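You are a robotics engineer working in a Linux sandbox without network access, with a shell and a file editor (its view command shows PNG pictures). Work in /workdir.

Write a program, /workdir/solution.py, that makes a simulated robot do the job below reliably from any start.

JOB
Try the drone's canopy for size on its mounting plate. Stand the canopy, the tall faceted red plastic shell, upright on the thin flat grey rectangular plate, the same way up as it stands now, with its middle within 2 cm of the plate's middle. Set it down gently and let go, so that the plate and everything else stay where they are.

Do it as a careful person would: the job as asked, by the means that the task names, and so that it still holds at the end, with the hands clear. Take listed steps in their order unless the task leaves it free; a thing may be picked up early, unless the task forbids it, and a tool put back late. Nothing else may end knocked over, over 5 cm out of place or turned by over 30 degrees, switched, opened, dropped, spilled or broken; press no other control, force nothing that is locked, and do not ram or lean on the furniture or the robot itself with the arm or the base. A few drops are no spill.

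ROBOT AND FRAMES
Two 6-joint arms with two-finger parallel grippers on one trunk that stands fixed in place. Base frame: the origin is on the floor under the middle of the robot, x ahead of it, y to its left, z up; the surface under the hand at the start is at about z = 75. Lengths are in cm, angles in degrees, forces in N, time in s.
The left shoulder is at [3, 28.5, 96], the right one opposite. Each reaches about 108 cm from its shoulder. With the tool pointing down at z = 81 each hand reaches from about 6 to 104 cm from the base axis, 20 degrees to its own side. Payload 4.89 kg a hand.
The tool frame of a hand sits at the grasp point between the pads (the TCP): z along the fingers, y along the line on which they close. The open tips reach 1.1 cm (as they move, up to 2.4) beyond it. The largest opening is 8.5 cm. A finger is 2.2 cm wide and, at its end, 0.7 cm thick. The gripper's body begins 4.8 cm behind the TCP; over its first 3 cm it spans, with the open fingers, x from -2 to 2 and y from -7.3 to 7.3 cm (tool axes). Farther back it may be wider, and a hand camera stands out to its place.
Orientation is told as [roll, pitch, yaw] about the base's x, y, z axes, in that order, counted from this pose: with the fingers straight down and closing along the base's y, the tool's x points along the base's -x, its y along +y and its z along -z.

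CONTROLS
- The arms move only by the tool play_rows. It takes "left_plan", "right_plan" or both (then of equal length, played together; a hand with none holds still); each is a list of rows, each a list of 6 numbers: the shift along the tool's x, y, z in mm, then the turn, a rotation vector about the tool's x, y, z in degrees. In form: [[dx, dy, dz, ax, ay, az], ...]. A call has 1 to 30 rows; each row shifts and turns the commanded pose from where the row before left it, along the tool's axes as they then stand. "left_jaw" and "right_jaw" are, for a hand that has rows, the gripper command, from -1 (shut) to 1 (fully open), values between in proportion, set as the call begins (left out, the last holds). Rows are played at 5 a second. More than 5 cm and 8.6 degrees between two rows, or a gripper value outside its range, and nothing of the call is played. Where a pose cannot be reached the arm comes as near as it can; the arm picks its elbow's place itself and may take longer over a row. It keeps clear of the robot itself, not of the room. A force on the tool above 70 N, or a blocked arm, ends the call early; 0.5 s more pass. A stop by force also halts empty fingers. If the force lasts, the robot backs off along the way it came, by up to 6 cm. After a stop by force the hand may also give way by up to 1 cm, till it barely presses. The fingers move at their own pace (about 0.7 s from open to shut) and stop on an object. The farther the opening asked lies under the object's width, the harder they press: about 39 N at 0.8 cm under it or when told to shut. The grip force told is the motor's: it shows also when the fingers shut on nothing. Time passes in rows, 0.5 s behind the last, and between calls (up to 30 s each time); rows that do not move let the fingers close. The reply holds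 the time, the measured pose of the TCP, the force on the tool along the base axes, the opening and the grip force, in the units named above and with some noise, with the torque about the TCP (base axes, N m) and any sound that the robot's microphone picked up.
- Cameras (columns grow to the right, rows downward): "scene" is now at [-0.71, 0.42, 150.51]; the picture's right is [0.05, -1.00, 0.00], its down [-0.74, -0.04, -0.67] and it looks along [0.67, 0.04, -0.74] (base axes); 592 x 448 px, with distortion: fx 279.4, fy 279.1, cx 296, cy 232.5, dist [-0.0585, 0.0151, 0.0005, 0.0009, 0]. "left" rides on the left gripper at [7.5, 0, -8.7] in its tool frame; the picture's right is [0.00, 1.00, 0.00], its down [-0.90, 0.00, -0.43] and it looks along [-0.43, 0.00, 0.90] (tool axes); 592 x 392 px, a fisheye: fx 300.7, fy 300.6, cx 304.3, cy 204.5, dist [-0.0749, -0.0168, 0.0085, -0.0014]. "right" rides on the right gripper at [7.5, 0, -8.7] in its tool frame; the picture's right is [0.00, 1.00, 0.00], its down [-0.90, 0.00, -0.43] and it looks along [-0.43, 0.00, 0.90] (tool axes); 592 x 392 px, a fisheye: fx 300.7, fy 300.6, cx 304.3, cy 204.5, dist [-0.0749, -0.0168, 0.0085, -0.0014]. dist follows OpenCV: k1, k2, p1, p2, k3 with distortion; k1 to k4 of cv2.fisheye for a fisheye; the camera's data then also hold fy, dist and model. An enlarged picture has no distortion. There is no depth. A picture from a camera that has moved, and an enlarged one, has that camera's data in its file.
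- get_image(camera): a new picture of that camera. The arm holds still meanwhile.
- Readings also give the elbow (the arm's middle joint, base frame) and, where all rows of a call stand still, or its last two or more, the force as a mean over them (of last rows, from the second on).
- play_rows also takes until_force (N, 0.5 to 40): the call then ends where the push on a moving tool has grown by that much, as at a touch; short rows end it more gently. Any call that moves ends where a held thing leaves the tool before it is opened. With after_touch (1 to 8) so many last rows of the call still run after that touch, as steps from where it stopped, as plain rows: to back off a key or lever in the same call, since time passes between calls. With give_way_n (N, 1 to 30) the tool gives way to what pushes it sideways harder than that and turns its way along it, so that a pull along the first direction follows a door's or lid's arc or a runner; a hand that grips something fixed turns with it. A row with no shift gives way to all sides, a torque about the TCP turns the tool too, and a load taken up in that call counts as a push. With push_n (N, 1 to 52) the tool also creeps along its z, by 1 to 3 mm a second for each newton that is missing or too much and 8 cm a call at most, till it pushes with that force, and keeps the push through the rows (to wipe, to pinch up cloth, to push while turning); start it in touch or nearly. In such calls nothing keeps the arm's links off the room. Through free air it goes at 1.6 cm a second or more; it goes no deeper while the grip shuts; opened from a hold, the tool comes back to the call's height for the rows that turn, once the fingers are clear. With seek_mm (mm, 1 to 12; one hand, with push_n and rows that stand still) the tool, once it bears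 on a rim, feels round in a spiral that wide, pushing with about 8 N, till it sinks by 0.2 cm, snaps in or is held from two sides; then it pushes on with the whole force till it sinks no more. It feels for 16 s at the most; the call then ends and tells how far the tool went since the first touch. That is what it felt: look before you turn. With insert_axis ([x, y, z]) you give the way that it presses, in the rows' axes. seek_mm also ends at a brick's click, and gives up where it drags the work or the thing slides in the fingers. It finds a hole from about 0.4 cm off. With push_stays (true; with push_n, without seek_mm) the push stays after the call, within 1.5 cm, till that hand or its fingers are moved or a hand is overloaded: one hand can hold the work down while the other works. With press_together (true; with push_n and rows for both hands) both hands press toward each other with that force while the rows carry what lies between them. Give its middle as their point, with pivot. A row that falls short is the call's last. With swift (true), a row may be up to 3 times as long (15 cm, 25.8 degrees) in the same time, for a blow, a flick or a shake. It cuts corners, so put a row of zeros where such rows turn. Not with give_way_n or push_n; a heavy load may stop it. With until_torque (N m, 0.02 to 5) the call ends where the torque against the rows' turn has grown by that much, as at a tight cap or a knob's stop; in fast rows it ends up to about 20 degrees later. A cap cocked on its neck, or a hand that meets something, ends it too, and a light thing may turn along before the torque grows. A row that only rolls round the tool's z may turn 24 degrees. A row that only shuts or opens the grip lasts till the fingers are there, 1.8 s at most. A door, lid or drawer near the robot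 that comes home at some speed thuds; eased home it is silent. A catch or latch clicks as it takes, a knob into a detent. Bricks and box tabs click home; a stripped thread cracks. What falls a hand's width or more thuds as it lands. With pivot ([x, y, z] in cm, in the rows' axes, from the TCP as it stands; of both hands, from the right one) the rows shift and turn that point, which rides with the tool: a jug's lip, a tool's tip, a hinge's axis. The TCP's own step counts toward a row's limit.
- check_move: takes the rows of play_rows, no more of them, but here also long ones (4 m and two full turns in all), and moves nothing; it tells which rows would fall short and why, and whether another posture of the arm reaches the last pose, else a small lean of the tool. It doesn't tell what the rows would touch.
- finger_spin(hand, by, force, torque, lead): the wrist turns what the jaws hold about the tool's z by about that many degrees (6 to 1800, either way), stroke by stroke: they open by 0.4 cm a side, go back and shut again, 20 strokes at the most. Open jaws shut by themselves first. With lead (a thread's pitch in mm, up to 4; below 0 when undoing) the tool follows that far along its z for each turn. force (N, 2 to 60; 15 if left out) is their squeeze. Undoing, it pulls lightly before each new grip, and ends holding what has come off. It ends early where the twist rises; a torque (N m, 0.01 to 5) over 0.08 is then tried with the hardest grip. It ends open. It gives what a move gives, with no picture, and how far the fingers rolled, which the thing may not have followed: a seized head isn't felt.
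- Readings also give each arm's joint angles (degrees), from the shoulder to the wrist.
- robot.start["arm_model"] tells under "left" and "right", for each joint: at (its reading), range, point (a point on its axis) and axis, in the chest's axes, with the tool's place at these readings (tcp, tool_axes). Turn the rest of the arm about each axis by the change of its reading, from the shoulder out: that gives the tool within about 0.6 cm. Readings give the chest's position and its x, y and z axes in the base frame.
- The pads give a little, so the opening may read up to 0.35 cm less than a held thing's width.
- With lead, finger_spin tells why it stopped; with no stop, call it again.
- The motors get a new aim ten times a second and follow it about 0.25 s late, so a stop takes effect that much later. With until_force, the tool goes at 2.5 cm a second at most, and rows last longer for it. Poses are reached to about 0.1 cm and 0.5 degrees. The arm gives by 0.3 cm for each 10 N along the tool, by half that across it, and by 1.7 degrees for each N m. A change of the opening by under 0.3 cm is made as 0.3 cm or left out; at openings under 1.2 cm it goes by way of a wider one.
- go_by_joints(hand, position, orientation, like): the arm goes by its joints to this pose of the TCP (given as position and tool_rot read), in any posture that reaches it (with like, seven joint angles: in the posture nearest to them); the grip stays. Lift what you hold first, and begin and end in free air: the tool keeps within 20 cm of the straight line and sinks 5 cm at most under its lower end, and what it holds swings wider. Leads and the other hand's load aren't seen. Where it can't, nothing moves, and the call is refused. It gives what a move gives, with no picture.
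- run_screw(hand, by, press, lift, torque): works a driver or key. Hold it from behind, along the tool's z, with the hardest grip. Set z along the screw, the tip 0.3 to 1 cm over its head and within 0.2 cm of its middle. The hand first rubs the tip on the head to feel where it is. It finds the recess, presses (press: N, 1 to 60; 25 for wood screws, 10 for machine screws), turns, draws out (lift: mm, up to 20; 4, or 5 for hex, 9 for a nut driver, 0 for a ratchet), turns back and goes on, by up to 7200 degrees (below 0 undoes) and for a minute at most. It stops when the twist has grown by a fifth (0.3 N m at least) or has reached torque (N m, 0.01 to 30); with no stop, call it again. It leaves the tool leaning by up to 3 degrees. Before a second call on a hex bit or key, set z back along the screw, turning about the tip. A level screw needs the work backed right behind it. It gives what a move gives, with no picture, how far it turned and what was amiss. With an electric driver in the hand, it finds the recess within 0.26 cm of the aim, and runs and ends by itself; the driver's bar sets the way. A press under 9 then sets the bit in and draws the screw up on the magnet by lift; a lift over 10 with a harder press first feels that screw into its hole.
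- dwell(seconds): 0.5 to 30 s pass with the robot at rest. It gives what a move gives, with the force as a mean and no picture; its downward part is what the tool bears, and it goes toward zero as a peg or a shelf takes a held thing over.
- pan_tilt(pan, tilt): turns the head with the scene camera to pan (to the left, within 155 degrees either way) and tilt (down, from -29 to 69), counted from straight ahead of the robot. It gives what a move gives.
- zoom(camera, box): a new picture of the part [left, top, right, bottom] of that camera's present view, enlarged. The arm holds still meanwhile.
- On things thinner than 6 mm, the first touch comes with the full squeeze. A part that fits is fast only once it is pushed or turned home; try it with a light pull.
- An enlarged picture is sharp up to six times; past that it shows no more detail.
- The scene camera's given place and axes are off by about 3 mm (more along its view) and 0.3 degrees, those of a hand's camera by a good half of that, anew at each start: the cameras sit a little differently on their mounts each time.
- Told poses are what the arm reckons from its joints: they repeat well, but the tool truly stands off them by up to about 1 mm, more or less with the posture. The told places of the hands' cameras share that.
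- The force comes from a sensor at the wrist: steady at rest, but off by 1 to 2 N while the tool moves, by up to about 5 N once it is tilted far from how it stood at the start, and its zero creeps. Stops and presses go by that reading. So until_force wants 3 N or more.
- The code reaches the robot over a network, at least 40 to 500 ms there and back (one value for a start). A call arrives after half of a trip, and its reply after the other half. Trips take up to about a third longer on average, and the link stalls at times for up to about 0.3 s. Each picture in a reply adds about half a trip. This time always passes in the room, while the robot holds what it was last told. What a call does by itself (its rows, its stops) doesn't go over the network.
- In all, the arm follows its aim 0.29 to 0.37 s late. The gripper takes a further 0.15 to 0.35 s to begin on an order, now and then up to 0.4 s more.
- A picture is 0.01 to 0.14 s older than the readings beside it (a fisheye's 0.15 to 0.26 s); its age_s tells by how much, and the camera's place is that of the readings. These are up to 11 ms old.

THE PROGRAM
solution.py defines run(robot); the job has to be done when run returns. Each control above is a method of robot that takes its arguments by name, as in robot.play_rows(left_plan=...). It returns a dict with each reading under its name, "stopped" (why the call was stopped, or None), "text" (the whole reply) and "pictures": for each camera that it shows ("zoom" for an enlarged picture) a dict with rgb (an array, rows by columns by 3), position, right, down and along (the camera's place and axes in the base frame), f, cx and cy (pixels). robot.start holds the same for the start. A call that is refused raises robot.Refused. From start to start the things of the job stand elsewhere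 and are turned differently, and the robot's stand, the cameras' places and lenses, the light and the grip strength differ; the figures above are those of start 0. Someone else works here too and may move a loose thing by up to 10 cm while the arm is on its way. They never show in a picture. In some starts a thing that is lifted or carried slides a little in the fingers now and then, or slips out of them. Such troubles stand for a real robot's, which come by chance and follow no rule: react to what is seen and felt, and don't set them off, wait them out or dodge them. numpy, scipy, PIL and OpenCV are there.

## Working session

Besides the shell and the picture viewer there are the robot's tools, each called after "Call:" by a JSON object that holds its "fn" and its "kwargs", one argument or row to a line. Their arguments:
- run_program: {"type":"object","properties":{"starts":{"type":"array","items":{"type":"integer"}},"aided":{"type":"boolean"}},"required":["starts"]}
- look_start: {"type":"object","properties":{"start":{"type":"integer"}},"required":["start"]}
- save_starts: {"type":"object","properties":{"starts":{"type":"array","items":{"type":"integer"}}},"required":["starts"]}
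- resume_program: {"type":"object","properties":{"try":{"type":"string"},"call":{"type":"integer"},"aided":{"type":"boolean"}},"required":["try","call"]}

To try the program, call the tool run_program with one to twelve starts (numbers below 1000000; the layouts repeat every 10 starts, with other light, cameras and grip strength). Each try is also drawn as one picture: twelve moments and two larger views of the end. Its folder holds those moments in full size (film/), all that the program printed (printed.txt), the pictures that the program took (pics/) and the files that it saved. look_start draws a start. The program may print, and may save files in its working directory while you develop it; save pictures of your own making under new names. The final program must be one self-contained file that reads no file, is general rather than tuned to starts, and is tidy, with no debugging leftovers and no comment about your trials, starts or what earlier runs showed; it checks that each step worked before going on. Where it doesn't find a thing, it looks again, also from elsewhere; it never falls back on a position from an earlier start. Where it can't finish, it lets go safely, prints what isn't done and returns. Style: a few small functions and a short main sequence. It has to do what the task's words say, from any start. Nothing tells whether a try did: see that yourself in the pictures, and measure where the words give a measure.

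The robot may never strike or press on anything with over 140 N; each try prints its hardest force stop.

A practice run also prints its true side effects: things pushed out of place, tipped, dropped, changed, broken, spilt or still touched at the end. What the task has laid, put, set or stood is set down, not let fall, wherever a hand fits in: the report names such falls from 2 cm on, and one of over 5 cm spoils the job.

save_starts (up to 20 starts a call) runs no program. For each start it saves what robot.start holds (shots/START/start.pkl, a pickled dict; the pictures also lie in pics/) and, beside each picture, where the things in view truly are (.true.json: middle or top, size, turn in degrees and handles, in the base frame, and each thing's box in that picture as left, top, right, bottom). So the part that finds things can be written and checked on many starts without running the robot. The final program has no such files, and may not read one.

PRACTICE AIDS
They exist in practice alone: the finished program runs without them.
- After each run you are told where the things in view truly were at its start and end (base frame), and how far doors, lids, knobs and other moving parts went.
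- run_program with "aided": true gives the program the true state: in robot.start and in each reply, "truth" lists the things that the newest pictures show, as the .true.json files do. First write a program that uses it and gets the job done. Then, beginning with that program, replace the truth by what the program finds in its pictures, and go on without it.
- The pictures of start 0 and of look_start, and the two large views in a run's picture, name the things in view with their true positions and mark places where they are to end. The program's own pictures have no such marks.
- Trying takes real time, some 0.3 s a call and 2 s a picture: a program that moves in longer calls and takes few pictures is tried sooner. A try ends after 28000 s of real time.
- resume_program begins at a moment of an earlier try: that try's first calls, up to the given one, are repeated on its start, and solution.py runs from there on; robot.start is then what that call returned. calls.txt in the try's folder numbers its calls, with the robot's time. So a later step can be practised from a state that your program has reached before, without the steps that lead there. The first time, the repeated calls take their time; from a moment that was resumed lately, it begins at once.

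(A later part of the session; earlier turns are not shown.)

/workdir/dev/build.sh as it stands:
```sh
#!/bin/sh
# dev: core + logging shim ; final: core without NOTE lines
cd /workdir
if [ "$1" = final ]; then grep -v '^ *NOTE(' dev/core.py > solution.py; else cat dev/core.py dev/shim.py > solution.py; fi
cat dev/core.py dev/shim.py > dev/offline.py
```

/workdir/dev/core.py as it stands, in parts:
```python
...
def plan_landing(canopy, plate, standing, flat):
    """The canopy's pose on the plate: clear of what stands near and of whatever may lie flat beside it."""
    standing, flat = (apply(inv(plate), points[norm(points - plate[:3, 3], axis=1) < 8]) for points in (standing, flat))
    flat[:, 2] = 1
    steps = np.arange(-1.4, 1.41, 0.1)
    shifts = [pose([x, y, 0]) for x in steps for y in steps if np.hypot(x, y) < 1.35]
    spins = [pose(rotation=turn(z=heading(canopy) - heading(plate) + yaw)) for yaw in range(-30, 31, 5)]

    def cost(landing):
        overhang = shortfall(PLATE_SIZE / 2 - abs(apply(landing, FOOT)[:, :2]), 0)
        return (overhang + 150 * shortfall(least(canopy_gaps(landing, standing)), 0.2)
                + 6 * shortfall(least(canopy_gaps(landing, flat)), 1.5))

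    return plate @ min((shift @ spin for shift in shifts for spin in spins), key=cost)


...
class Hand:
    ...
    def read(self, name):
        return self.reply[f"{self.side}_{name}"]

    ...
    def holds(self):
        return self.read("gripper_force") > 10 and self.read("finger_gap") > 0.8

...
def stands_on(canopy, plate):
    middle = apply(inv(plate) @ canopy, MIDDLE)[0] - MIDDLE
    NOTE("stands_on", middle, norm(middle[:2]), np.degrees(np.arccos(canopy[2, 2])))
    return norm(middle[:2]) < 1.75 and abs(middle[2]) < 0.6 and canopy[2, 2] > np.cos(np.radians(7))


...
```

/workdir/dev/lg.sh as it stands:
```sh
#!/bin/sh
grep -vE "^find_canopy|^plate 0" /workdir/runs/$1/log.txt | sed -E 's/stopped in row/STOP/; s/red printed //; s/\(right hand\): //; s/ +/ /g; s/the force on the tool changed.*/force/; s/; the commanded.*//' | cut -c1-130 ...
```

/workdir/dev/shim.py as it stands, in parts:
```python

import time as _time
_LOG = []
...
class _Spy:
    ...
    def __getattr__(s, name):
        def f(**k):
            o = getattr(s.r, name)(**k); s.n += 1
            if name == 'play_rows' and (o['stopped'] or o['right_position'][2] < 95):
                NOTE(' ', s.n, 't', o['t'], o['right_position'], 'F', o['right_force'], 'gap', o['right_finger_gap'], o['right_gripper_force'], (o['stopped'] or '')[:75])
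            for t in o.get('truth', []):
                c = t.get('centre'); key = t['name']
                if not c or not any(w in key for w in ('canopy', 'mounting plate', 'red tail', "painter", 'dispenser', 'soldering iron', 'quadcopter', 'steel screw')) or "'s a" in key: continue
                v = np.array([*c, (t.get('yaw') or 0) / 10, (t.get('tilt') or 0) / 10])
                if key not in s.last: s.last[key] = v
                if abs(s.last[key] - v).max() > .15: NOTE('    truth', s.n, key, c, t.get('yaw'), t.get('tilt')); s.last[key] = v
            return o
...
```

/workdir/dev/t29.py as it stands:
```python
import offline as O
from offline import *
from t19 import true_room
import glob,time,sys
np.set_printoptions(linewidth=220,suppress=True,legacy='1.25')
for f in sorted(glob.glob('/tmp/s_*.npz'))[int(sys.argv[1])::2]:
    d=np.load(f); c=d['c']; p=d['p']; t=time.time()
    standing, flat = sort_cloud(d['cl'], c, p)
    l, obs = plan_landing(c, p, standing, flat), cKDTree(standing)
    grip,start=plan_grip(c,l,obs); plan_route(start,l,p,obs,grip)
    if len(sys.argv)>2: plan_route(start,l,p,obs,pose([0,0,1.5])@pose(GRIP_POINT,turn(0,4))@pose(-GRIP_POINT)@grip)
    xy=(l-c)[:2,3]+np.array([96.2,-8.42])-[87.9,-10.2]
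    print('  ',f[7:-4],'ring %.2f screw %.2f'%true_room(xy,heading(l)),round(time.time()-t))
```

Call:
{"fn": "run_program", "kwargs": {
  "starts": [8,13,12,7],
  "aided": true
}}

```text
start 8: the program ran to its end; ended at 149 s after 74 calls; force stops 0; side effects: none; picture: runs/014_start8/film.png
truly, at the start (base frame, cm): red printed canopy middle [96.2, -3.4, 79.7], turned -90.0 degrees; grey mounting plate middle [87.9, -5.2, 75.6], turned -142.0 degrees; iron cord middle [60.0, -31.3, 75.4]; red propeller nut middle [63.6, 3.0, 94.7], turned -90.0 degrees; soldering station power button middle [75.7, -46.2, 81.4], slid to -0.0 (shut 0.0, open 0.2); motor bell middle [63.6, 3.0, 92.5], turned to 0.0 degrees (shut 0.0, open 360.0); temperature dial middle [74.8, -45.4, 77.6], turned to -60.0 degrees (shut -60.0, open 60.0); tied jumper wire bundle middle [69.7, -10.6, 75.8], turned -90.0 degrees; soldering station middle [81.6, -43.0, 79.4], turned -90.0 degrees; four-wire signal lead middle [65.7, -6.9, 75.8], turned -90.0 degrees; soldering iron middle [77.0, -8.8, 76.3], turned -136.0 degrees; iron stand middle [63.0, -52.0, 77.3], turned 0.0 degrees; spare radio receiver middle [62.0, 5.6, 76.3], turned -63.0 degrees; long-nose pliers middle [64.5, 34.4, 75.9], turned -85.0 degrees; red battery lead middle [71.7, 21.3, 78.5]; black battery lead middle [71.5, 21.7, 78.3]
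truly, at the end (base frame, cm): red printed canopy middle [86.4, -5.6, 80.4], turned -84.0 degrees; grey mounting plate middle [88.1, -5.3, 75.6], turned -142.0 degrees; red propeller nut middle [96.4, 3.0, 94.7], turned -90.0 degrees; motor bell middle [96.4, 3.0, 92.5], turned to 0.0 degrees (shut 0.0, open 360.0); tail light button middle [92.5, -13.5, 78.7], slid to -0.0 (shut 0.0, open 0.2); blue painter's tape middle [94.6, -16.0, 80.0], turned -98.0 degrees; red tail light middle [91.6, -10.2, 77.4], turned -102.0 degrees; soldering iron middle [77.0, -8.8, 76.3], turned -136.0 degrees; long steel screw middle [84.6, -2.0, 75.7], turned -50.0 degrees; long steel screw middle [85.1, -1.1, 75.7], turned -47.0 degrees; long steel screw middle [85.1, -0.4, 75.7], turned -44.0 degrees; long steel screw middle [85.3, 0.3, 75.7], turned -45.0 degrees; red propeller nut middle [63.6, 3.0, 94.7], turned -90.0 degrees; long steel screw middle [85.4, 1.0, 75.7], turned -44.0 degrees; screwdriver bit middle [76.2, -3.1, 75.7], turned 84.0 degrees; tiny black screw middle [73.5, -7.8, 75.7], turned -46.0 degrees
truly, parts that move: soldering station power button slides from 0 (shut) to 2 (open) mm: -0 at the start, -0 to -0 on the way, -0 at the end; motor bell turns from 0 (shut) to 360 (open) degrees: 0 at the start, 0 to 0 on the way, 0 at the end; temperature dial turns from -60 (shut) to 60 (open) degrees: -60 at the start, -60 to -60 on the way, -60 at the end; motor bell turns from 0 (shut) to 360 (open) degrees: 0 at the start, 0 to 0 on the way, 0 at the end; tail light button slides from 0 (shut) to 2 (open) mm: -0 at the start, -0 to -0 on the way, -0 at the end; motor bell turns from 0 (shut) to 360 (open) degrees: 0 at the start, 0 to 0 on the way, 0 at the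 end; motor bell turns from 0 (shut) to 360 (open) degrees: 0 at the start, 0 to 0 on the way, 0 at the end; 9 mm box's right catch turns from 0 (shut) to 80 (open) degrees: -0 at the start, -0 to -0 on the way, -0 at the end
Done: the canopy stands on the plate.

start 13: the program ran to its end; ended at 170 s after 78 calls; force stops 0; side effects: none; picture: runs/014_start13/film.png
truly, at the start (base frame, cm): red printed canopy middle [96.2, -8.4, 79.7], turned -90.0 degrees; grey mounting plate middle [87.9, -10.2, 75.6], turned -142.0 degrees; red propeller nut middle [63.6, 32.1, 94.7], turned -90.0 degrees; motor bell middle [63.6, 32.1, 92.5], turned to 0.0 degrees (shut 0.0, open 360.0); quadcopter middle [80.0, 16.4, 83.9], turned -90.0 degrees; flight battery middle [77.4, 14.2, 81.4], turned -90.0 degrees; red battery lead middle [71.7, 16.4, 78.5]; black battery lead middle [71.5, 16.7, 78.3]; red power lead middle [73.2, 24.5, 78.1]; black power lead middle [72.7, 24.8, 78.1]; quadcopter's amber plug middle [71.8, 22.2, 76.7], turned -28.0 degrees; flight battery's amber socket middle [71.2, 21.0, 76.6], turned -28.0 degrees; white towel middle [77.2, 14.5, 75.4], its own corners [[69.0, 60.0, 75.3], [47.4, -20.9, 75.3], [85.2, -31.0, 75.3], [107.1, 49.9, 75.3]], 98% lying open; pliers handle middle [66.2, 31.0, 75.9], turned to -0.0 degrees (shut 0.0, open 35.0); red propeller nut middle [63.6, -2.0, 94.7], turned -90.0 degrees; long-nose pliers middle [64.5, 29.4, 75.9], turned -85.0 degrees
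truly, at the end (base frame, cm): red printed canopy middle [86.4, -10.7, 80.4], turned -81.0 degrees; grey mounting plate middle [87.9, -10.2, 75.6], turned -142.0 degrees; red propeller nut middle [63.6, 32.1, 94.7], turned -90.0 degrees; motor bell middle [63.6, 32.1, 92.5], turned to 0.0 degrees (shut 0.0, open 360.0); quadcopter middle [80.0, 16.4, 83.9], turned -90.0 degrees; red propeller nut middle [96.4, -2.0, 94.7], turned -90.0 degrees; flight battery middle [77.4, 14.2, 81.4], turned -90.0 degrees; motor bell middle [96.4, -2.0, 92.5], turned to 0.0 degrees (shut 0.0, open 360.0); red battery lead middle [71.7, 16.4, 78.5]; black battery lead middle [71.5, 16.7, 78.3]; red power lead middle [73.2, 24.5, 78.1]; black power lead middle [72.7, 24.8, 78.1]; quadcopter's amber plug middle [71.8, 22.2, 76.7], turned -28.0 degrees; flight battery's amber socket middle [71.2, 21.0, 76.6], turned -28.0 degrees; blue painter's tape middle [94.6, -21.0, 80.0], turned -98.0 degrees; red tail light middle [91.5, -15.1, 77.4], turned -100.0 degrees
truly, parts that move: motor bell turns from 0 (shut) to 360 (open) degrees: 0 at the start, 0 to 0 on the way, 0 at the end; pliers handle turns from 0 (shut) to 35 (open) degrees: -0 at the start, -0 to -0 on the way, -0 at the end; motor bell turns from 0 (shut) to 360 (open) degrees: 0 at the start, 0 to 0 on the way, 0 at the end; motor bell turns from 0 (shut) to 360 (open) degrees: 0 at the start, 0 to 0 on the way, 0 at the end; tail light button slides from 0 (shut) to 2 (open) mm: -0 at the start, -0 to -0 on the way, -0 at the end; motor bell turns from 0 (shut) to 360 (open) degrees: 0 at the start, 0 to 0 on the way, 0 at the end
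Done: the canopy stands on the plate.

start 12: the program ran to its end; ended at 144 s after 70 calls; force stops 0; side effects: none; picture: runs/014_start12/film.png
truly, at the start (base frame, cm): red printed canopy middle [96.2, -3.4, 79.7], turned -90.0 degrees; grey mounting plate middle [87.9, -5.2, 75.6], turned -142.0 degrees; red propeller nut middle [63.6, 3.0, 94.7], turned -90.0 degrees; motor bell middle [63.6, 3.0, 92.5], turned to 0.0 degrees (shut 0.0, open 360.0); quadcopter middle [80.0, 21.4, 83.9], turned -90.0 degrees; red propeller nut middle [63.6, 37.0, 94.7], turned -90.0 degrees; motor bell middle [63.6, 37.0, 92.5], turned to 0.0 degrees (shut 0.0, open 360.0); red battery lead middle [71.7, 21.3, 78.5]; black battery lead middle [71.5, 21.7, 78.3]; flight battery middle [77.4, 19.2, 81.4], turned -90.0 degrees; flight battery's amber socket middle [71.2, 26.0, 76.6], turned -28.0 degrees; spare radio receiver middle [62.0, 5.6, 76.3], turned -63.0 degrees; quadcopter's amber plug middle [71.8, 27.2, 76.7], turned -28.0 degrees; red power lead middle [73.2, 29.4, 78.1]; black power lead middle [72.7, 29.8, 78.1]; iron cord middle [60.0, -31.3, 75.4]
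truly, at the end (base frame, cm): red printed canopy middle [86.7, -5.7, 80.4], turned -72.0 degrees; grey mounting plate middle [87.9, -5.2, 75.6], turned -142.0 degrees; red propeller nut middle [63.6, 3.0, 94.7], turned -90.0 degrees; motor bell middle [63.6, 3.0, 92.5], turned to 0.0 degrees (shut 0.0, open 360.0); quadcopter middle [80.0, 21.4, 83.9], turned -90.0 degrees; red propeller nut middle [96.4, 3.0, 94.7], turned -90.0 degrees; motor bell middle [96.4, 3.0, 92.5], turned to 0.0 degrees (shut 0.0, open 360.0); red propeller nut middle [63.6, 37.0, 94.7], turned -90.0 degrees; motor bell middle [63.6, 37.0, 92.5], turned to 0.0 degrees (shut 0.0, open 360.0); red battery lead middle [71.7, 21.3, 78.5]; black battery lead middle [71.5, 21.7, 78.3]; flight battery middle [77.4, 19.2, 81.4], turned -90.0 degrees; tail light button middle [92.5, -13.4, 78.7], slid to -0.0 (shut 0.0, open 0.2); blue painter's tape middle [94.6, -16.0, 80.0], turned -98.0 degrees; flight battery's amber socket middle [71.2, 26.0, 76.6], turned -28.0 degrees; red tail light middle [91.5, -10.2, 77.4], turned -100.0 degrees
truly, parts that move: motor bell turns from 0 (shut) to 360 (open) degrees: 0 at the start, 0 to 0 on the way, 0 at the end; motor bell turns from 0 (shut) to 360 (open) degrees: 0 at the start, 0 to 0 on the way, 0 at the end; motor bell turns from 0 (shut) to 360 (open) degrees: 0 at the start, 0 to 0 on the way, 0 at the end; tail light button slides from 0 (shut) to 2 (open) mm: -0 at the start, -0 to -0 on the way, -0 at the end; motor bell turns from 0 (shut) to 360 (open) degrees: 0 at the start, 0 to 0 on the way, 0 at the end
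Done: the canopy stands on the plate.

start 7: the program ran to its end; ended at 143 s after 70 calls; force stops 0; side effects: none; picture: runs/014_start7/film.png
truly, at the start (base frame, cm): red printed canopy middle [101.2, -3.4, 79.7], turned -90.0 degrees; grey mounting plate middle [92.9, -5.2, 75.6], turned -142.0 degrees; motor bell middle [68.6, 37.0, 92.5], turned to 0.0 degrees (shut 0.0, open 360.0); red propeller nut middle [68.6, 3.0, 94.7], turned -90.0 degrees; motor bell middle [68.6, 3.0, 92.5], turned to 0.0 degrees (shut 0.0, open 360.0); spare radio receiver middle [67.0, 5.6, 76.3], turned -63.0 degrees; red battery lead middle [76.7, 21.3, 78.5]; black battery lead middle [76.5, 21.7, 78.3]; flight battery's amber socket middle [76.2, 26.0, 76.6], turned -28.0 degrees; long-nose pliers middle [69.5, 34.4, 75.9], turned -85.0 degrees; quadcopter's amber plug middle [76.8, 27.2, 76.7], turned -28.0 degrees; black power lead middle [77.7, 29.8, 78.1]; red power lead middle [78.2, 29.4, 78.1]; pliers handle middle [71.2, 36.0, 75.9], turned to -0.0 degrees (shut 0.0, open 35.0); quadcopter middle [85.0, 21.4, 83.9], turned -90.0 degrees; five-wire signal lead middle [65.7, -0.6, 75.7], turned -90.0 degrees
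truly, at the end (base frame, cm): red printed canopy middle [91.9, -4.9, 80.4], turned -77.0 degrees; grey mounting plate middle [92.9, -5.2, 75.6], turned -142.0 degrees; red propeller nut middle [101.4, 3.0, 94.7], turned -90.0 degrees; motor bell middle [101.4, 3.0, 92.5], turned to 0.0 degrees (shut 0.0, open 360.0); motor bell middle [68.6, 37.0, 92.5], turned to 0.0 degrees (shut 0.0, open 360.0); red propeller nut middle [68.6, 3.0, 94.7], turned -90.0 degrees; motor bell middle [68.6, 3.0, 92.5], turned to 0.0 degrees (shut 0.0, open 360.0); tail light button middle [97.5, -13.4, 78.7], slid to -0.0 (shut 0.0, open 0.2); blue painter's tape middle [99.6, -16.0, 80.0], turned -98.0 degrees; red tail light middle [96.5, -10.2, 77.4], turned -100.0 degrees; spare radio receiver middle [67.0, 5.6, 76.3], turned -63.0 degrees; soldering iron middle [82.0, -8.8, 76.3], turned -136.0 degrees; long steel screw middle [89.6, -2.0, 75.7], turned -50.0 degrees; long steel screw middle [90.1, -1.1, 75.7], turned -47.0 degrees; long steel screw middle [90.1, -0.4, 75.7], turned -44.0 degrees; long steel screw middle [90.3, 0.3, 75.7], turned -45.0 degrees
truly, parts that move: motor bell turns from 0 (shut) to 360 (open) degrees: 0 at the start, 0 to 0 on the way, 0 at the end; motor bell turns from 0 (shut) to 360 (open) degrees: 0 at the start, 0 to 0 on the way, 0 at the end; pliers handle turns from 0 (shut) to 35 (open) degrees: -0 at the start, -0 to -0 on the way, -0 at the end; motor bell turns from 0 (shut) to 360 (open) degrees: 0 at the start, 0 to 0 on the way, 0 at the end; tail light button slides from 0 (shut) to 2 (open) mm: -0 at the start, -0 to -0 on the way, -0 at the end; motor bell turns from 0 (shut) to 360 (open) degrees: 0 at the start, 0 to 0 on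 the way, 0 at the end; soldering station power button slides from 0 (shut) to 2 (open) mm: -0 at the start, -0 to -0 on the way, -0 at the end; temperature dial turns from -60 (shut) to 60 (open) degrees: -60 at the start, -60 to -60 on the way, -60 at the end
Done: the canopy stands on the plate.
```

```bash
cd /workdir; cp dev/core.py dev/core_v3.py; dev/lg.sh 014_start13 8,70; echo; dev/lg.sh 014_start8 8,70 | grep -v truth
```

```text
 truth 25 long steel screw [84.6, -7.0, 75.7] -50.00 31
 truth 25 long steel screw [85.1, -6.1, 75.7] -47.00 29
 truth 25 long steel screw [85.1, -5.3, 75.7] -44.00 32
 truth 25 long steel screw [85.3, -4.7, 75.7] -45.00 30
 truth 25 long steel screw [85.4, -4.0, 75.7] -44.00 28
 truth 25 long steel screw [85.4, -3.4, 75.7] -45.00 27
track 0.96 [96.07 -8.54 75.24] [ 0.1 0.6 44.7] 0.04
 26 t 79.70 [97.7, -7.39, 80.06] F [-0.6, -0.3, 3.2] gap 6.73 0.00 
 truth 26 long steel screw [85.3, -4.7, 75.7] -45.00 30
 truth 26 long steel screw [85.1, -6.1, 75.7] -47.00 29
 truth 26 long steel screw [85.1, -5.3, 75.7] -44.00 32
 truth 26 long steel screw [85.4, -4.0, 75.7] -44.00 28
 truth 26 long steel screw [85.4, -3.4, 75.7] -45.00 27
 truth 26 long steel screw [85.4, -2.7, 75.7] -46.00 33
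 truth 26 long steel screw [84.6, -7.0, 75.7] -50.00 31
 truth 27 long steel screw [85.3, -4.7, 75.7] -45.00 30
 truth 27 long steel screw [85.1, -6.1, 75.7] -47.00 29
 truth 27 long steel screw [85.1, -5.3, 75.7] -44.00 32
 truth 27 long steel screw [84.6, -7.0, 75.7] -50.00 31
track 0.93 [96.12 -8.59 75.24] [ 0.1 0.6 44.9] 0.13
 28 t 82.50 [97.69, -7.39, 80.05] F [-0.5, -0.2, 3.2] gap 4.65 30.20 
 truth 28 long steel screw [85.3, -4.7, 75.7] -45.00 30
 truth 28 long steel screw [85.1, -6.1, 75.7] -47.00 29
 truth 28 long steel screw [85.1, -5.3, 75.7] -44.00 32
 truth 28 long steel screw [84.6, -7.0, 75.7] -50.00 31
 truth 29 long steel screw [85.3, -4.7, 75.7] -45.00 30
 truth 29 long steel screw [85.1, -6.1, 75.7] -47.00 29
 truth 29 long steel screw [85.1, -5.3, 75.7] -44.00 32
 truth 29 long steel screw [84.6, -7.0, 75.7] -50.00 31
track 0.95 [96.13 -8.57 75.29] [ 0.6 0.3 45. ] 0.14
 truth 30 long steel screw [85.3, -4.7, 75.7] -45.00 30
 truth 30 long steel screw [85.1, -6.1, 75.7] -47.00 29
 truth 30 long steel screw [85.1, -5.3, 75.7] -44.00 32
 truth 30 long steel screw [84.6, -7.0, 75.7] -50.00 31
 truth 31 long steel screw [85.3, -4.7, 75.7] -45.00 30
 truth 31 long steel screw [85.1, -6.1, 75.7] -47.00 29
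 truth 31 long steel screw [85.1, -5.3, 75.7] -44.00 32
 truth 31 long steel screw [84.6, -7.0, 75.7] -50.00 31
glimpse 0.94 [ 86.73 -10.5 76.15]
route 39.53 (1, np.float64(-3.5), 10, 0) [(np.float64(0.52), np.float64(1.01))] off [-1.2 -0.4] 54.38
 32 t 87.20 [97.66, -7.3, 81.9] F [0.0, 0.2, 2.3] gap 4.65 30.90 
 truth 32 canopy [96.2, -8.4, 81.6] -91.00 0
 truth 32 long steel screw [85.3, -4.7, 75.7] -45.00 30
 truth 32 long steel screw [85.1, -6.1, 75.7] -47.00 29
 truth 32 long steel screw [85.1, -5.3, 75.7] -44.00 32
 truth 32 long steel screw [84.6, -7.0, 75.7] -50.00 31
 truth 33 long steel screw [85.3, -4.7, 75.7] -45.00 30
 truth 33 long steel screw [85.1, -6.1, 75.7] -47.00 29
 truth 33 long steel screw [85.1, -5.3, 75.7] -44.00 32
 truth 33 long steel screw [84.6, -7.0, 75.7] -50.00 31
track 0.88 [96.12 -8.53 77.21] [ 0.1 0.5 44.3] 0.09
 34 t 90.70 [94.92, -4.25, 82.27] F [-0.7, -0.2, 2.7] gap 4.59 29.80 
 truth 34 canopy [93.4, -5.4, 81.8] -88.00 8
 truth 34 long steel screw [85.3, -4.7, 75.7] -45.00 30
 truth 34 long steel screw [85.1, -5.3, 75.7] -44.00 32
 truth 34 long steel screw [85.1, -6.1, 75.7] -47.00 29
 truth 34 long steel screw [84.6, -7.0, 75.7] -50.00 31
 truth 35 long steel screw [85.3, -4.7, 75.7] -45.00 30
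 truth 35 long steel screw [85.1, -5.3, 75.7] -44.00 32
 truth 35 long steel screw [85.1, -6.1, 75.7] -47.00 29
 truth 35 long steel screw [84.6, -7.0, 75.7] -50.00 31
track 0.94 [92.79 -5.05 77.43] [ 8.7 0.2 47.4] 0.37
route 41.14 (1, np.float64(-3.0), 10, 0) [(np.float64(0.47), np.float64(1.1))] off [-1.2 -0.4] 54.38

stands_on [ 7.83 -3.51 -0.74] 8.58 0.38
glimpse 0.98 [86.33 -5.18 75.85]
grip 0 [0.15 1.24]
 24 t 69.30 [93.04, -7.21, 85.66] F [-1.7, -0.1, -0.3] gap 6.72 0.10 
```

```bash
cd /workdir; sed -i "s/, 'steel screw')/)/" dev/shim.py; sed -i 's/\^find_canopy|/steel screw|^find_canopy|/' dev/lg.sh; sed -i 's/^import time as _time/import time as _time\nnp.set_printoptions(legacy="1.25")/' dev/shim.py; dev/lg.sh 014_start13 17,70; echo; dev/lg.sh 014_start8 9,70 | grep -v truth
```

```text
track 0.94 [92.79 -5.05 77.43] [ 8.7 0.2 47.4] 0.37
route 41.14 (1, np.float64(-3.0), 10, 0) [(np.float64(0.47), np.float64(1.1))] off [-1.2 -0.4] 54.38
 36 t 95.90 [97.76, -7.3, 82.11] F [-0.7, -0.1, 2.7] gap 4.59 30.40 
 truth 36 canopy [96.2, -8.4, 81.6] -91.00 1
track 0.88 [96.15 -8.51 77.17] [-0. 0. 44.3] 0.07
 38 t 99.00 [95.28, -4.83, 82.42] F [-0.3, -0.2, 3.1] gap 4.59 30.00 
 truth 38 canopy [93.7, -5.9, 82.0] -89.00 9
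track 0.92 [93.04 -5.53 77.6 ] [ 9.9 0.4 46.5] 0.06
 40 t 101.20 [93.46, -5.08, 82.47] F [-0.1, -0.1, 3.0] gap 4.59 29.50 
 truth 40 canopy [91.9, -6.2, 82.0] -88.00 10
track 0.95 [91.25 -5.8 77.64] [10.2 -0.1 47.2] 0.06
 42 t 103.50 [91.76, -5.52, 82.44] F [-0.6, 0.4, 3.4] gap 4.59 29.80 
 truth 42 canopy [90.3, -6.7, 82.0] -86.00 10
track 0.94 [89.58 -6.31 77.65] [10.4 0. 50.1] 0.09
 44 t 105.80 [89.96, -5.83, 82.5] F [-0.8, -0.3, 2.9] gap 4.59 30.00 
 truth 44 canopy [88.5, -7.0, 82.1] -85.00 9
track 0.89 [87.74 -6.7 77.66] [10.3 0.3 50.9] 0.10
glimpse 0.80 [ 86.74 -10.85 76.15]
 48 t 107.80 [89.95, -5.84, 82.49] F [-0.7, -0.3, 3.2] gap 4.59 30.50 
track 0.90 [87.81 -6.73 77.61] [ 9.9 -0.1 51.5] 0.05
 50 t 110.00 [88.17, -6.25, 82.45] F [-0.5, 0.4, 2.9] gap 4.59 30.20 
 truth 50 canopy [86.7, -7.5, 82.0] -84.00 9
track 0.83 [86.02 -7.21 77.6 ] [ 9.8 0. 52.6] 0.06
 52 t 113.20 [87.18, -9.5, 82.21] F [-0.5, 0.0, 2.9] gap 4.59 29.80 
 truth 52 canopy [85.9, -10.8, 81.7] -82.00 1
track 0.79 [ 85.98 -10.79 77.07] [-0.5 -1.7 53.7] 0.46
route 43.51 (1, np.float64(-3.5), 6, -5) [(np.float64(0.52), np.float64(1.0))] off [-1.2 -0.4] 54.38
 54 t 118.30 [87.9, -5.8, 82.75] F [-1.0, -0.2, 3.1] gap 4.59 30.30 
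 truth 54 canopy [86.5, -7.1, 82.2] -82.00 7
track 0.77 [86.45 -6.5 77.72] [ 5.9 -5.6 53.3] 0.18
 56 t 121.60 [86.98, -9.58, 82.09] F [-0.5, 0.4, 2.9] gap 4.59 30.10 
 truth 56 canopy [85.7, -10.9, 81.6] -81.00 2
track 0.81 [ 85.58 -11.07 77.15] [ 0.2 1. 53.7] 0.13
 58 t 123.90 [87.78, -9.29, 81.61] F [-0.7, 0.2, 3.2] gap 4.59 30.70 
 truth 58 canopy [86.5, -10.6, 81.1] -81.00 1
 59 t 126.40 [87.79, -9.29, 80.8] F [-0.5, -0.1, 4.7] gap 4.59 30.00 STOP 9 force
 truth 59 canopy [86.5, -10.6, 80.3] -81.00 1
track 0.79 [ 86.39 -10.8 75.83] [-0.1 0.7 54.2] 0.10
stands_on [-1.19 0.39 -0.32] 1.26 0.73
 61 t 129.30 [87.79, -9.29, 80.81] F [-0.4, 0.2, 3.7] gap 6.67 0.00 
 62 t 131.40 [87.79, -9.29, 80.8] F [-0.4, 0.2, 3.5] gap 6.67 0.00 
 63 t 135.90 [83.6, -14.82, 86.56] F [-0.2, 0.2, 3.0] gap 6.67 0.20 
stands_on [-1.33 0.53 -0.34] 1.43 0.45
PRINT Done: the canopy stands on the plate.
cpu 33.97

track 0.95 [96.52 -3.57 75.09] [ 0.5 -0.1 44.8] 0.23
glimpse 0.95 [86.55 -5.11 75.85]
route 45.05 (1, np.float64(-3.0), 10, 0) [(np.float64(0.4), np.float64(1.2))] off [-1.04 -0.26] 54.76
 32 t 81.20 [97.88, -2.1, 81.63] F [-0.9, 0.1, -0.7] gap 4.64 22.90 
track 0.95 [96.46 -3.45 76.81] [-0.2 0.4 44.5] 0.08
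 34 t 84.00 [95.46, 0.44, 82.06] F [-0.6, -0.8, -0.5] gap 4.64 22.50 
track 0.96 [93.47 -0.33 77.33] [10.4 0.1 46.2] 0.03
 36 t 86.10 [93.71, 0.1, 82.07] F [-0.5, -0.1, -0.4] gap 4.64 22.50 
track 0.93 [91.74 -0.74 77.37] [ 9.9 0.2 48.1] 0.07
 38 t 88.10 [92.09, -0.19, 82.13] F [-0.4, -0.5, -0.1] gap 4.64 22.40 
track 0.94 [90.12 -1.08 77.38] [10.2 0.1 50.1] 0.08
 40 t 90.20 [90.38, -0.53, 82.03] F [0.0, 0.0, -0.4] gap 4.64 22.70 
track 0.94 [88.44 -1.46 77.3 ] [10.2 -0. 51.5] 0.03
glimpse 0.95 [86.73 -5.3 75.85]
 44 t 91.70 [90.29, -0.51, 82.11] F [-0.4, -0.2, -0.6] gap 4.64 22.10 
track 0.95 [88.37 -1.45 77.34] [10. -0.2 51.7] 0.05
 46 t 93.80 [88.7, -0.88, 82.06] F [-0.1, 0.2, -0.3] gap 4.49 18.50 
track 0.88 [86.5 -2.17 76.71] [ 9.9 0.1 53.5] 0.74
route 48.91 (1, np.float64(-3.0), 10, -5) [(np.float64(0.44), np.float64(1.03))] off [-1.04 -0.26] 54.76
 48 t 98.10 [90.61, -0.32, 83.08] F [-1.1, -0.6, 0.0] gap 4.49 18.00 
track 0.93 [88.55 -1.25 77.56] [ 9.9 -3.5 51.6] 0.15
 50 t 100.10 [88.93, -0.68, 83.12] F [-0.3, -0.3, -0.6] gap 4.49 18.70 
track 0.83 [87.05 -1.42 77.52] [ 9.8 -6.5 52.6] 0.13
 52 t 103.00 [87.83, -3.76, 82.32] F [-0.5, -0.2, -0.6] gap 4.49 18.70 
track 0.82 [86.31 -5.78 76.94] [ 0.3 1.4 54.9] 0.18
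 54 t 105.70 [88.38, -3.59, 81.82] F [-1.3, -0.4, 1.2] gap 4.28 19.30 
 55 t 107.10 [88.35, -3.59, 81.73] F [-0.9, -0.2, 1.9] gap 4.28 19.60 STOP 4 force
track 0.80 [86.6 -6. 75.76] [-3. 2.7 52.5] 0.89
stands_on [-1.47 0.51 -0.1 ] 1.56 4.08
 57 t 109.90 [88.45, -3.59, 81.75] F [-0.8, -0.5, 0.1] gap 6.77 0.10 
 58 t 111.90 [88.45, -3.59, 81.75] F [-0.7, -0.5, 0.1] gap 6.77 0.20 
 59 t 116.30 [84.19, -9.26, 87.2] F [-0.7, 0.0, -0.7] gap 6.77 0.10 
stands_on [-1.35 0.54 -0.1 ] 1.45 0.70
PRINT Done: the canopy stands on the plate.
cpu 31.42
```

```bash
cd /workdir; for s in 8 13 12 7; do grep -E "^plate|^stands_on|^route" runs/014_start$s/log.txt | sed -E 's/route.*off/off/' | uniq | cut -c1-100; grep -E "^find_canopy" runs/014_start$s/log.txt | tail -2; echo; done; cat dev/t19.py | head -30
```

```text
plate 0.46 [88.03 -5.22 75.65] 36
stands_on [ 7.83 -3.51 -0.74] 8.58 0.38
off [-1.04 -0.26] 54.76
stands_on [-1.47  0.51 -0.1 ] 1.56 4.08
plate 0.24 [ 92.11 -27.19  74.75] 78
stands_on [-1.35  0.54 -0.1 ] 1.45 0.70
find_canopy 0.93 7 1.06 [96.4  -3.46 75.11] [ 0.1  0.4 44.8]
find_canopy 0.96 7 1.08 [86.68 -5.59 75.75] [-0.6 -0.3 50.7]

plate 0.44 [ 87.61 -10.34  75.95] 37
stands_on [ 7.89 -3.64 -0.91] 8.69 0.64
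off [-1.2 -0.4] 54.38
stands_on [-1.19  0.39 -0.32] 1.26 0.73
plate 0.19 [ 91.71 -32.2   74.75] 79
stands_on [-1.33  0.53 -0.34] 1.43 0.45
find_canopy 0.94 7 1.05 [96.06 -8.53 75.24] [ 0.1  0.6 44.4]
find_canopy 0.95 7 1.08 [ 86.26 -10.72  75.81] [-0.4 -0.2 53.5]

plate 0.46 [87.76 -5.05 75.95] 36
stands_on [ 7.84 -3.5  -0.8 ] 8.58 0.45
off [-1.11 -0.68] 64.73
stands_on [-1.32  0.17 -0.17] 1.33 0.24
plate 0.21 [ 91.34 -26.91  75.35] 79
stands_on [-1.2   0.25 -0.19] 1.23 0.50
find_canopy 0.96 7 1.06 [96.12 -3.3  75.35] [ 0.   0.4 44.7]
find_canopy 0.92 7 1.10 [86.67 -5.58 75.96] [-0.5  0.  62.5]

plate 0.49 [92.71 -5.42 75.5 ] 36
stands_on [ 7.85 -3.51 -0.78] 8.60 0.58
off [-0.74  0.33] 59.63
stands_on [-0.41  0.76 -0.1 ] 0.86 0.35
plate 0.23 [ 96.32 -27.18  75.05] 79
stands_on [-0.53  0.83 -0.19] 0.98 1.01
find_canopy 0.94 7 1.06 [101.08  -3.67  74.92] [ 0.2  0.5 44.6]
find_canopy 0.95 7 1.08 [91.82 -5.14 75.51] [-0.8  0.7 57.9]

from offline import *
import offline,sys,time
OFF={0:(0,0),3:(0,0),6:(0,0),9:(0,0),1:(5,5),4:(5,5),7:(5,5),2:(0,5),5:(0,5),8:(0,5)}
ring=np.array([3.55,-1.65]); heads=np.array([[-2.65,2.4],[-2.1,3.35],[-2.05,4.15]])
def dist(poly,q): return -cv2.pointPolygonTest(np.float32(poly),tuple(map(float,q)),True)
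def true_room(xy,yaw):
    F=apply(pose([*xy,0],turn(z=yaw)),CORNERS[[4,6,7,8]])[:,:2]; return dist(F,ring)-1.62,min(dist(F,h) for h in heads)-.28
if __name__=='__main__':
  for s in map(int,sys.argv[1:]):
    d=np.load(f'/tmp/sc{s}.npz'); c=d['c']; t=time.time(); g,r=plan_route(c,pose(d['p']+[0,0,.2],turn(z=36)),d['cl'])
    end=r[-1]@inv(c)@pose([96.2+OFF[s][0],-8.45+OFF[s][1],75],turn(z=45)); end=r[-1]
    xy=(r[-1]-c)[:2,3]+np.array([96.2,-8.42])-[87.9,-10.2]; yaw=np.degrees(np.arctan2(end[1,0],end[0,0]))
    print('   true offset',xy.round(2),round(yaw),'ring %.2f screw %.2f'%true_room(xy,yaw),round(time.time()-t))
```

```bash
cd /workdir/dev; python3 - <<'E'
s=open('core.py').read()
def rep(a,b,cnt=1):
    global s
    assert s.count(a)==cnt,(a,s.count(a))
    s=s.replace(a,b)
rep("steps = np.arange(-1.4, 1.41, 0.1)","steps = np.arange(-1.2, 1.21, 0.1)")
rep("np.hypot(x, y) < 1.35","np.hypot(x, y) < 1.18")
rep("norm(middle[:2]) < 1.75 and abs(middle[2]) < 0.6","norm(middle[:2]) < 1.65 and abs(middle[2]) < 0.75")
rep('self.read("gripper_force") > 10','self.read("gripper_force") > 5')
open('core.py','w').write(s)
E
./build.sh; python3 t29.py 0 > /tmp/a.txt 2>&1 & python3 t29.py 1 > /tmp/b.txt 2>&1; wait; cat /tmp/a.txt /tmp/b.txt | grep -v ^grip | sed -E 's/route.*off/off/' | paste - -
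```

```text
off [-1.07 -0.4 ] 70.08	   007_start1 ring 0.31 screw 0.38 3
off [-1.16 -0.1 ] 54.85	   007_start3 ring 0.34 screw 0.41 3
off [-0.96 -0.21] 60.27	   007_start5 ring 0.21 screw 0.55 2
off [-1.16 -0.1 ] 50.72	   007_start7 ring 0.21 screw 0.45 2
off [-1.13 -0.32] 55.00	   010_start0 ring 0.19 screw 0.59 2
off [-1.07 -0.4 ] 59.63	   011_start10 ring 0.20 screw 0.62 2
off [-1.07 -0.39] 74.75	   011_start12 ring 0.32 screw 0.26 3
off [-1.1  -0.18] 54.60	   012_start11 ring 0.24 screw 0.51 3
off [-1.13 -0.3 ] 54.67	   012_start13 ring 0.20 screw 0.58 3
off [-0.9  -0.29] 59.50	   013_start11 ring 0.20 screw 0.56 3
off [-0.66  0.38] 59.89	   013_start8 ring 0.20 screw 0.39 3
off [-1.11 -0.16] 54.74	   007_start2 ring 0.26 screw 0.49 2
off [-1.07 -0.4 ] 60.18	   007_start4 ring 0.21 screw 0.61 3
off [-1.13 -0.32] 70.02	   007_start6 ring 0.33 screw 0.33 2
off [-1.1  -0.18] 55.27	   007_start8 ring 0.26 screw 0.50 3
off [-0.74  0.33] 60.09	   010_start7 ring 0.25 screw 0.37 2
off [-1.11 -0.16] 54.55	   011_start11 ring 0.25 screw 0.49 3
off [-1.13 -0.3 ] 54.96	   011_start13 ring 0.21 screw 0.58 2
off [-0.82  0.27] 54.72	   012_start12 ring 0.25 screw 0.37 3
off [-1.16 -0.12] 54.91	   012_start8 ring 0.33 screw 0.43 3
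off [-1.13 -0.3 ] 54.83	   013_start13 ring 0.20 screw 0.58 2
off [-0.65  0.4 ] 58.38	   slip11 ring -1.44 screw 3.78 3
```

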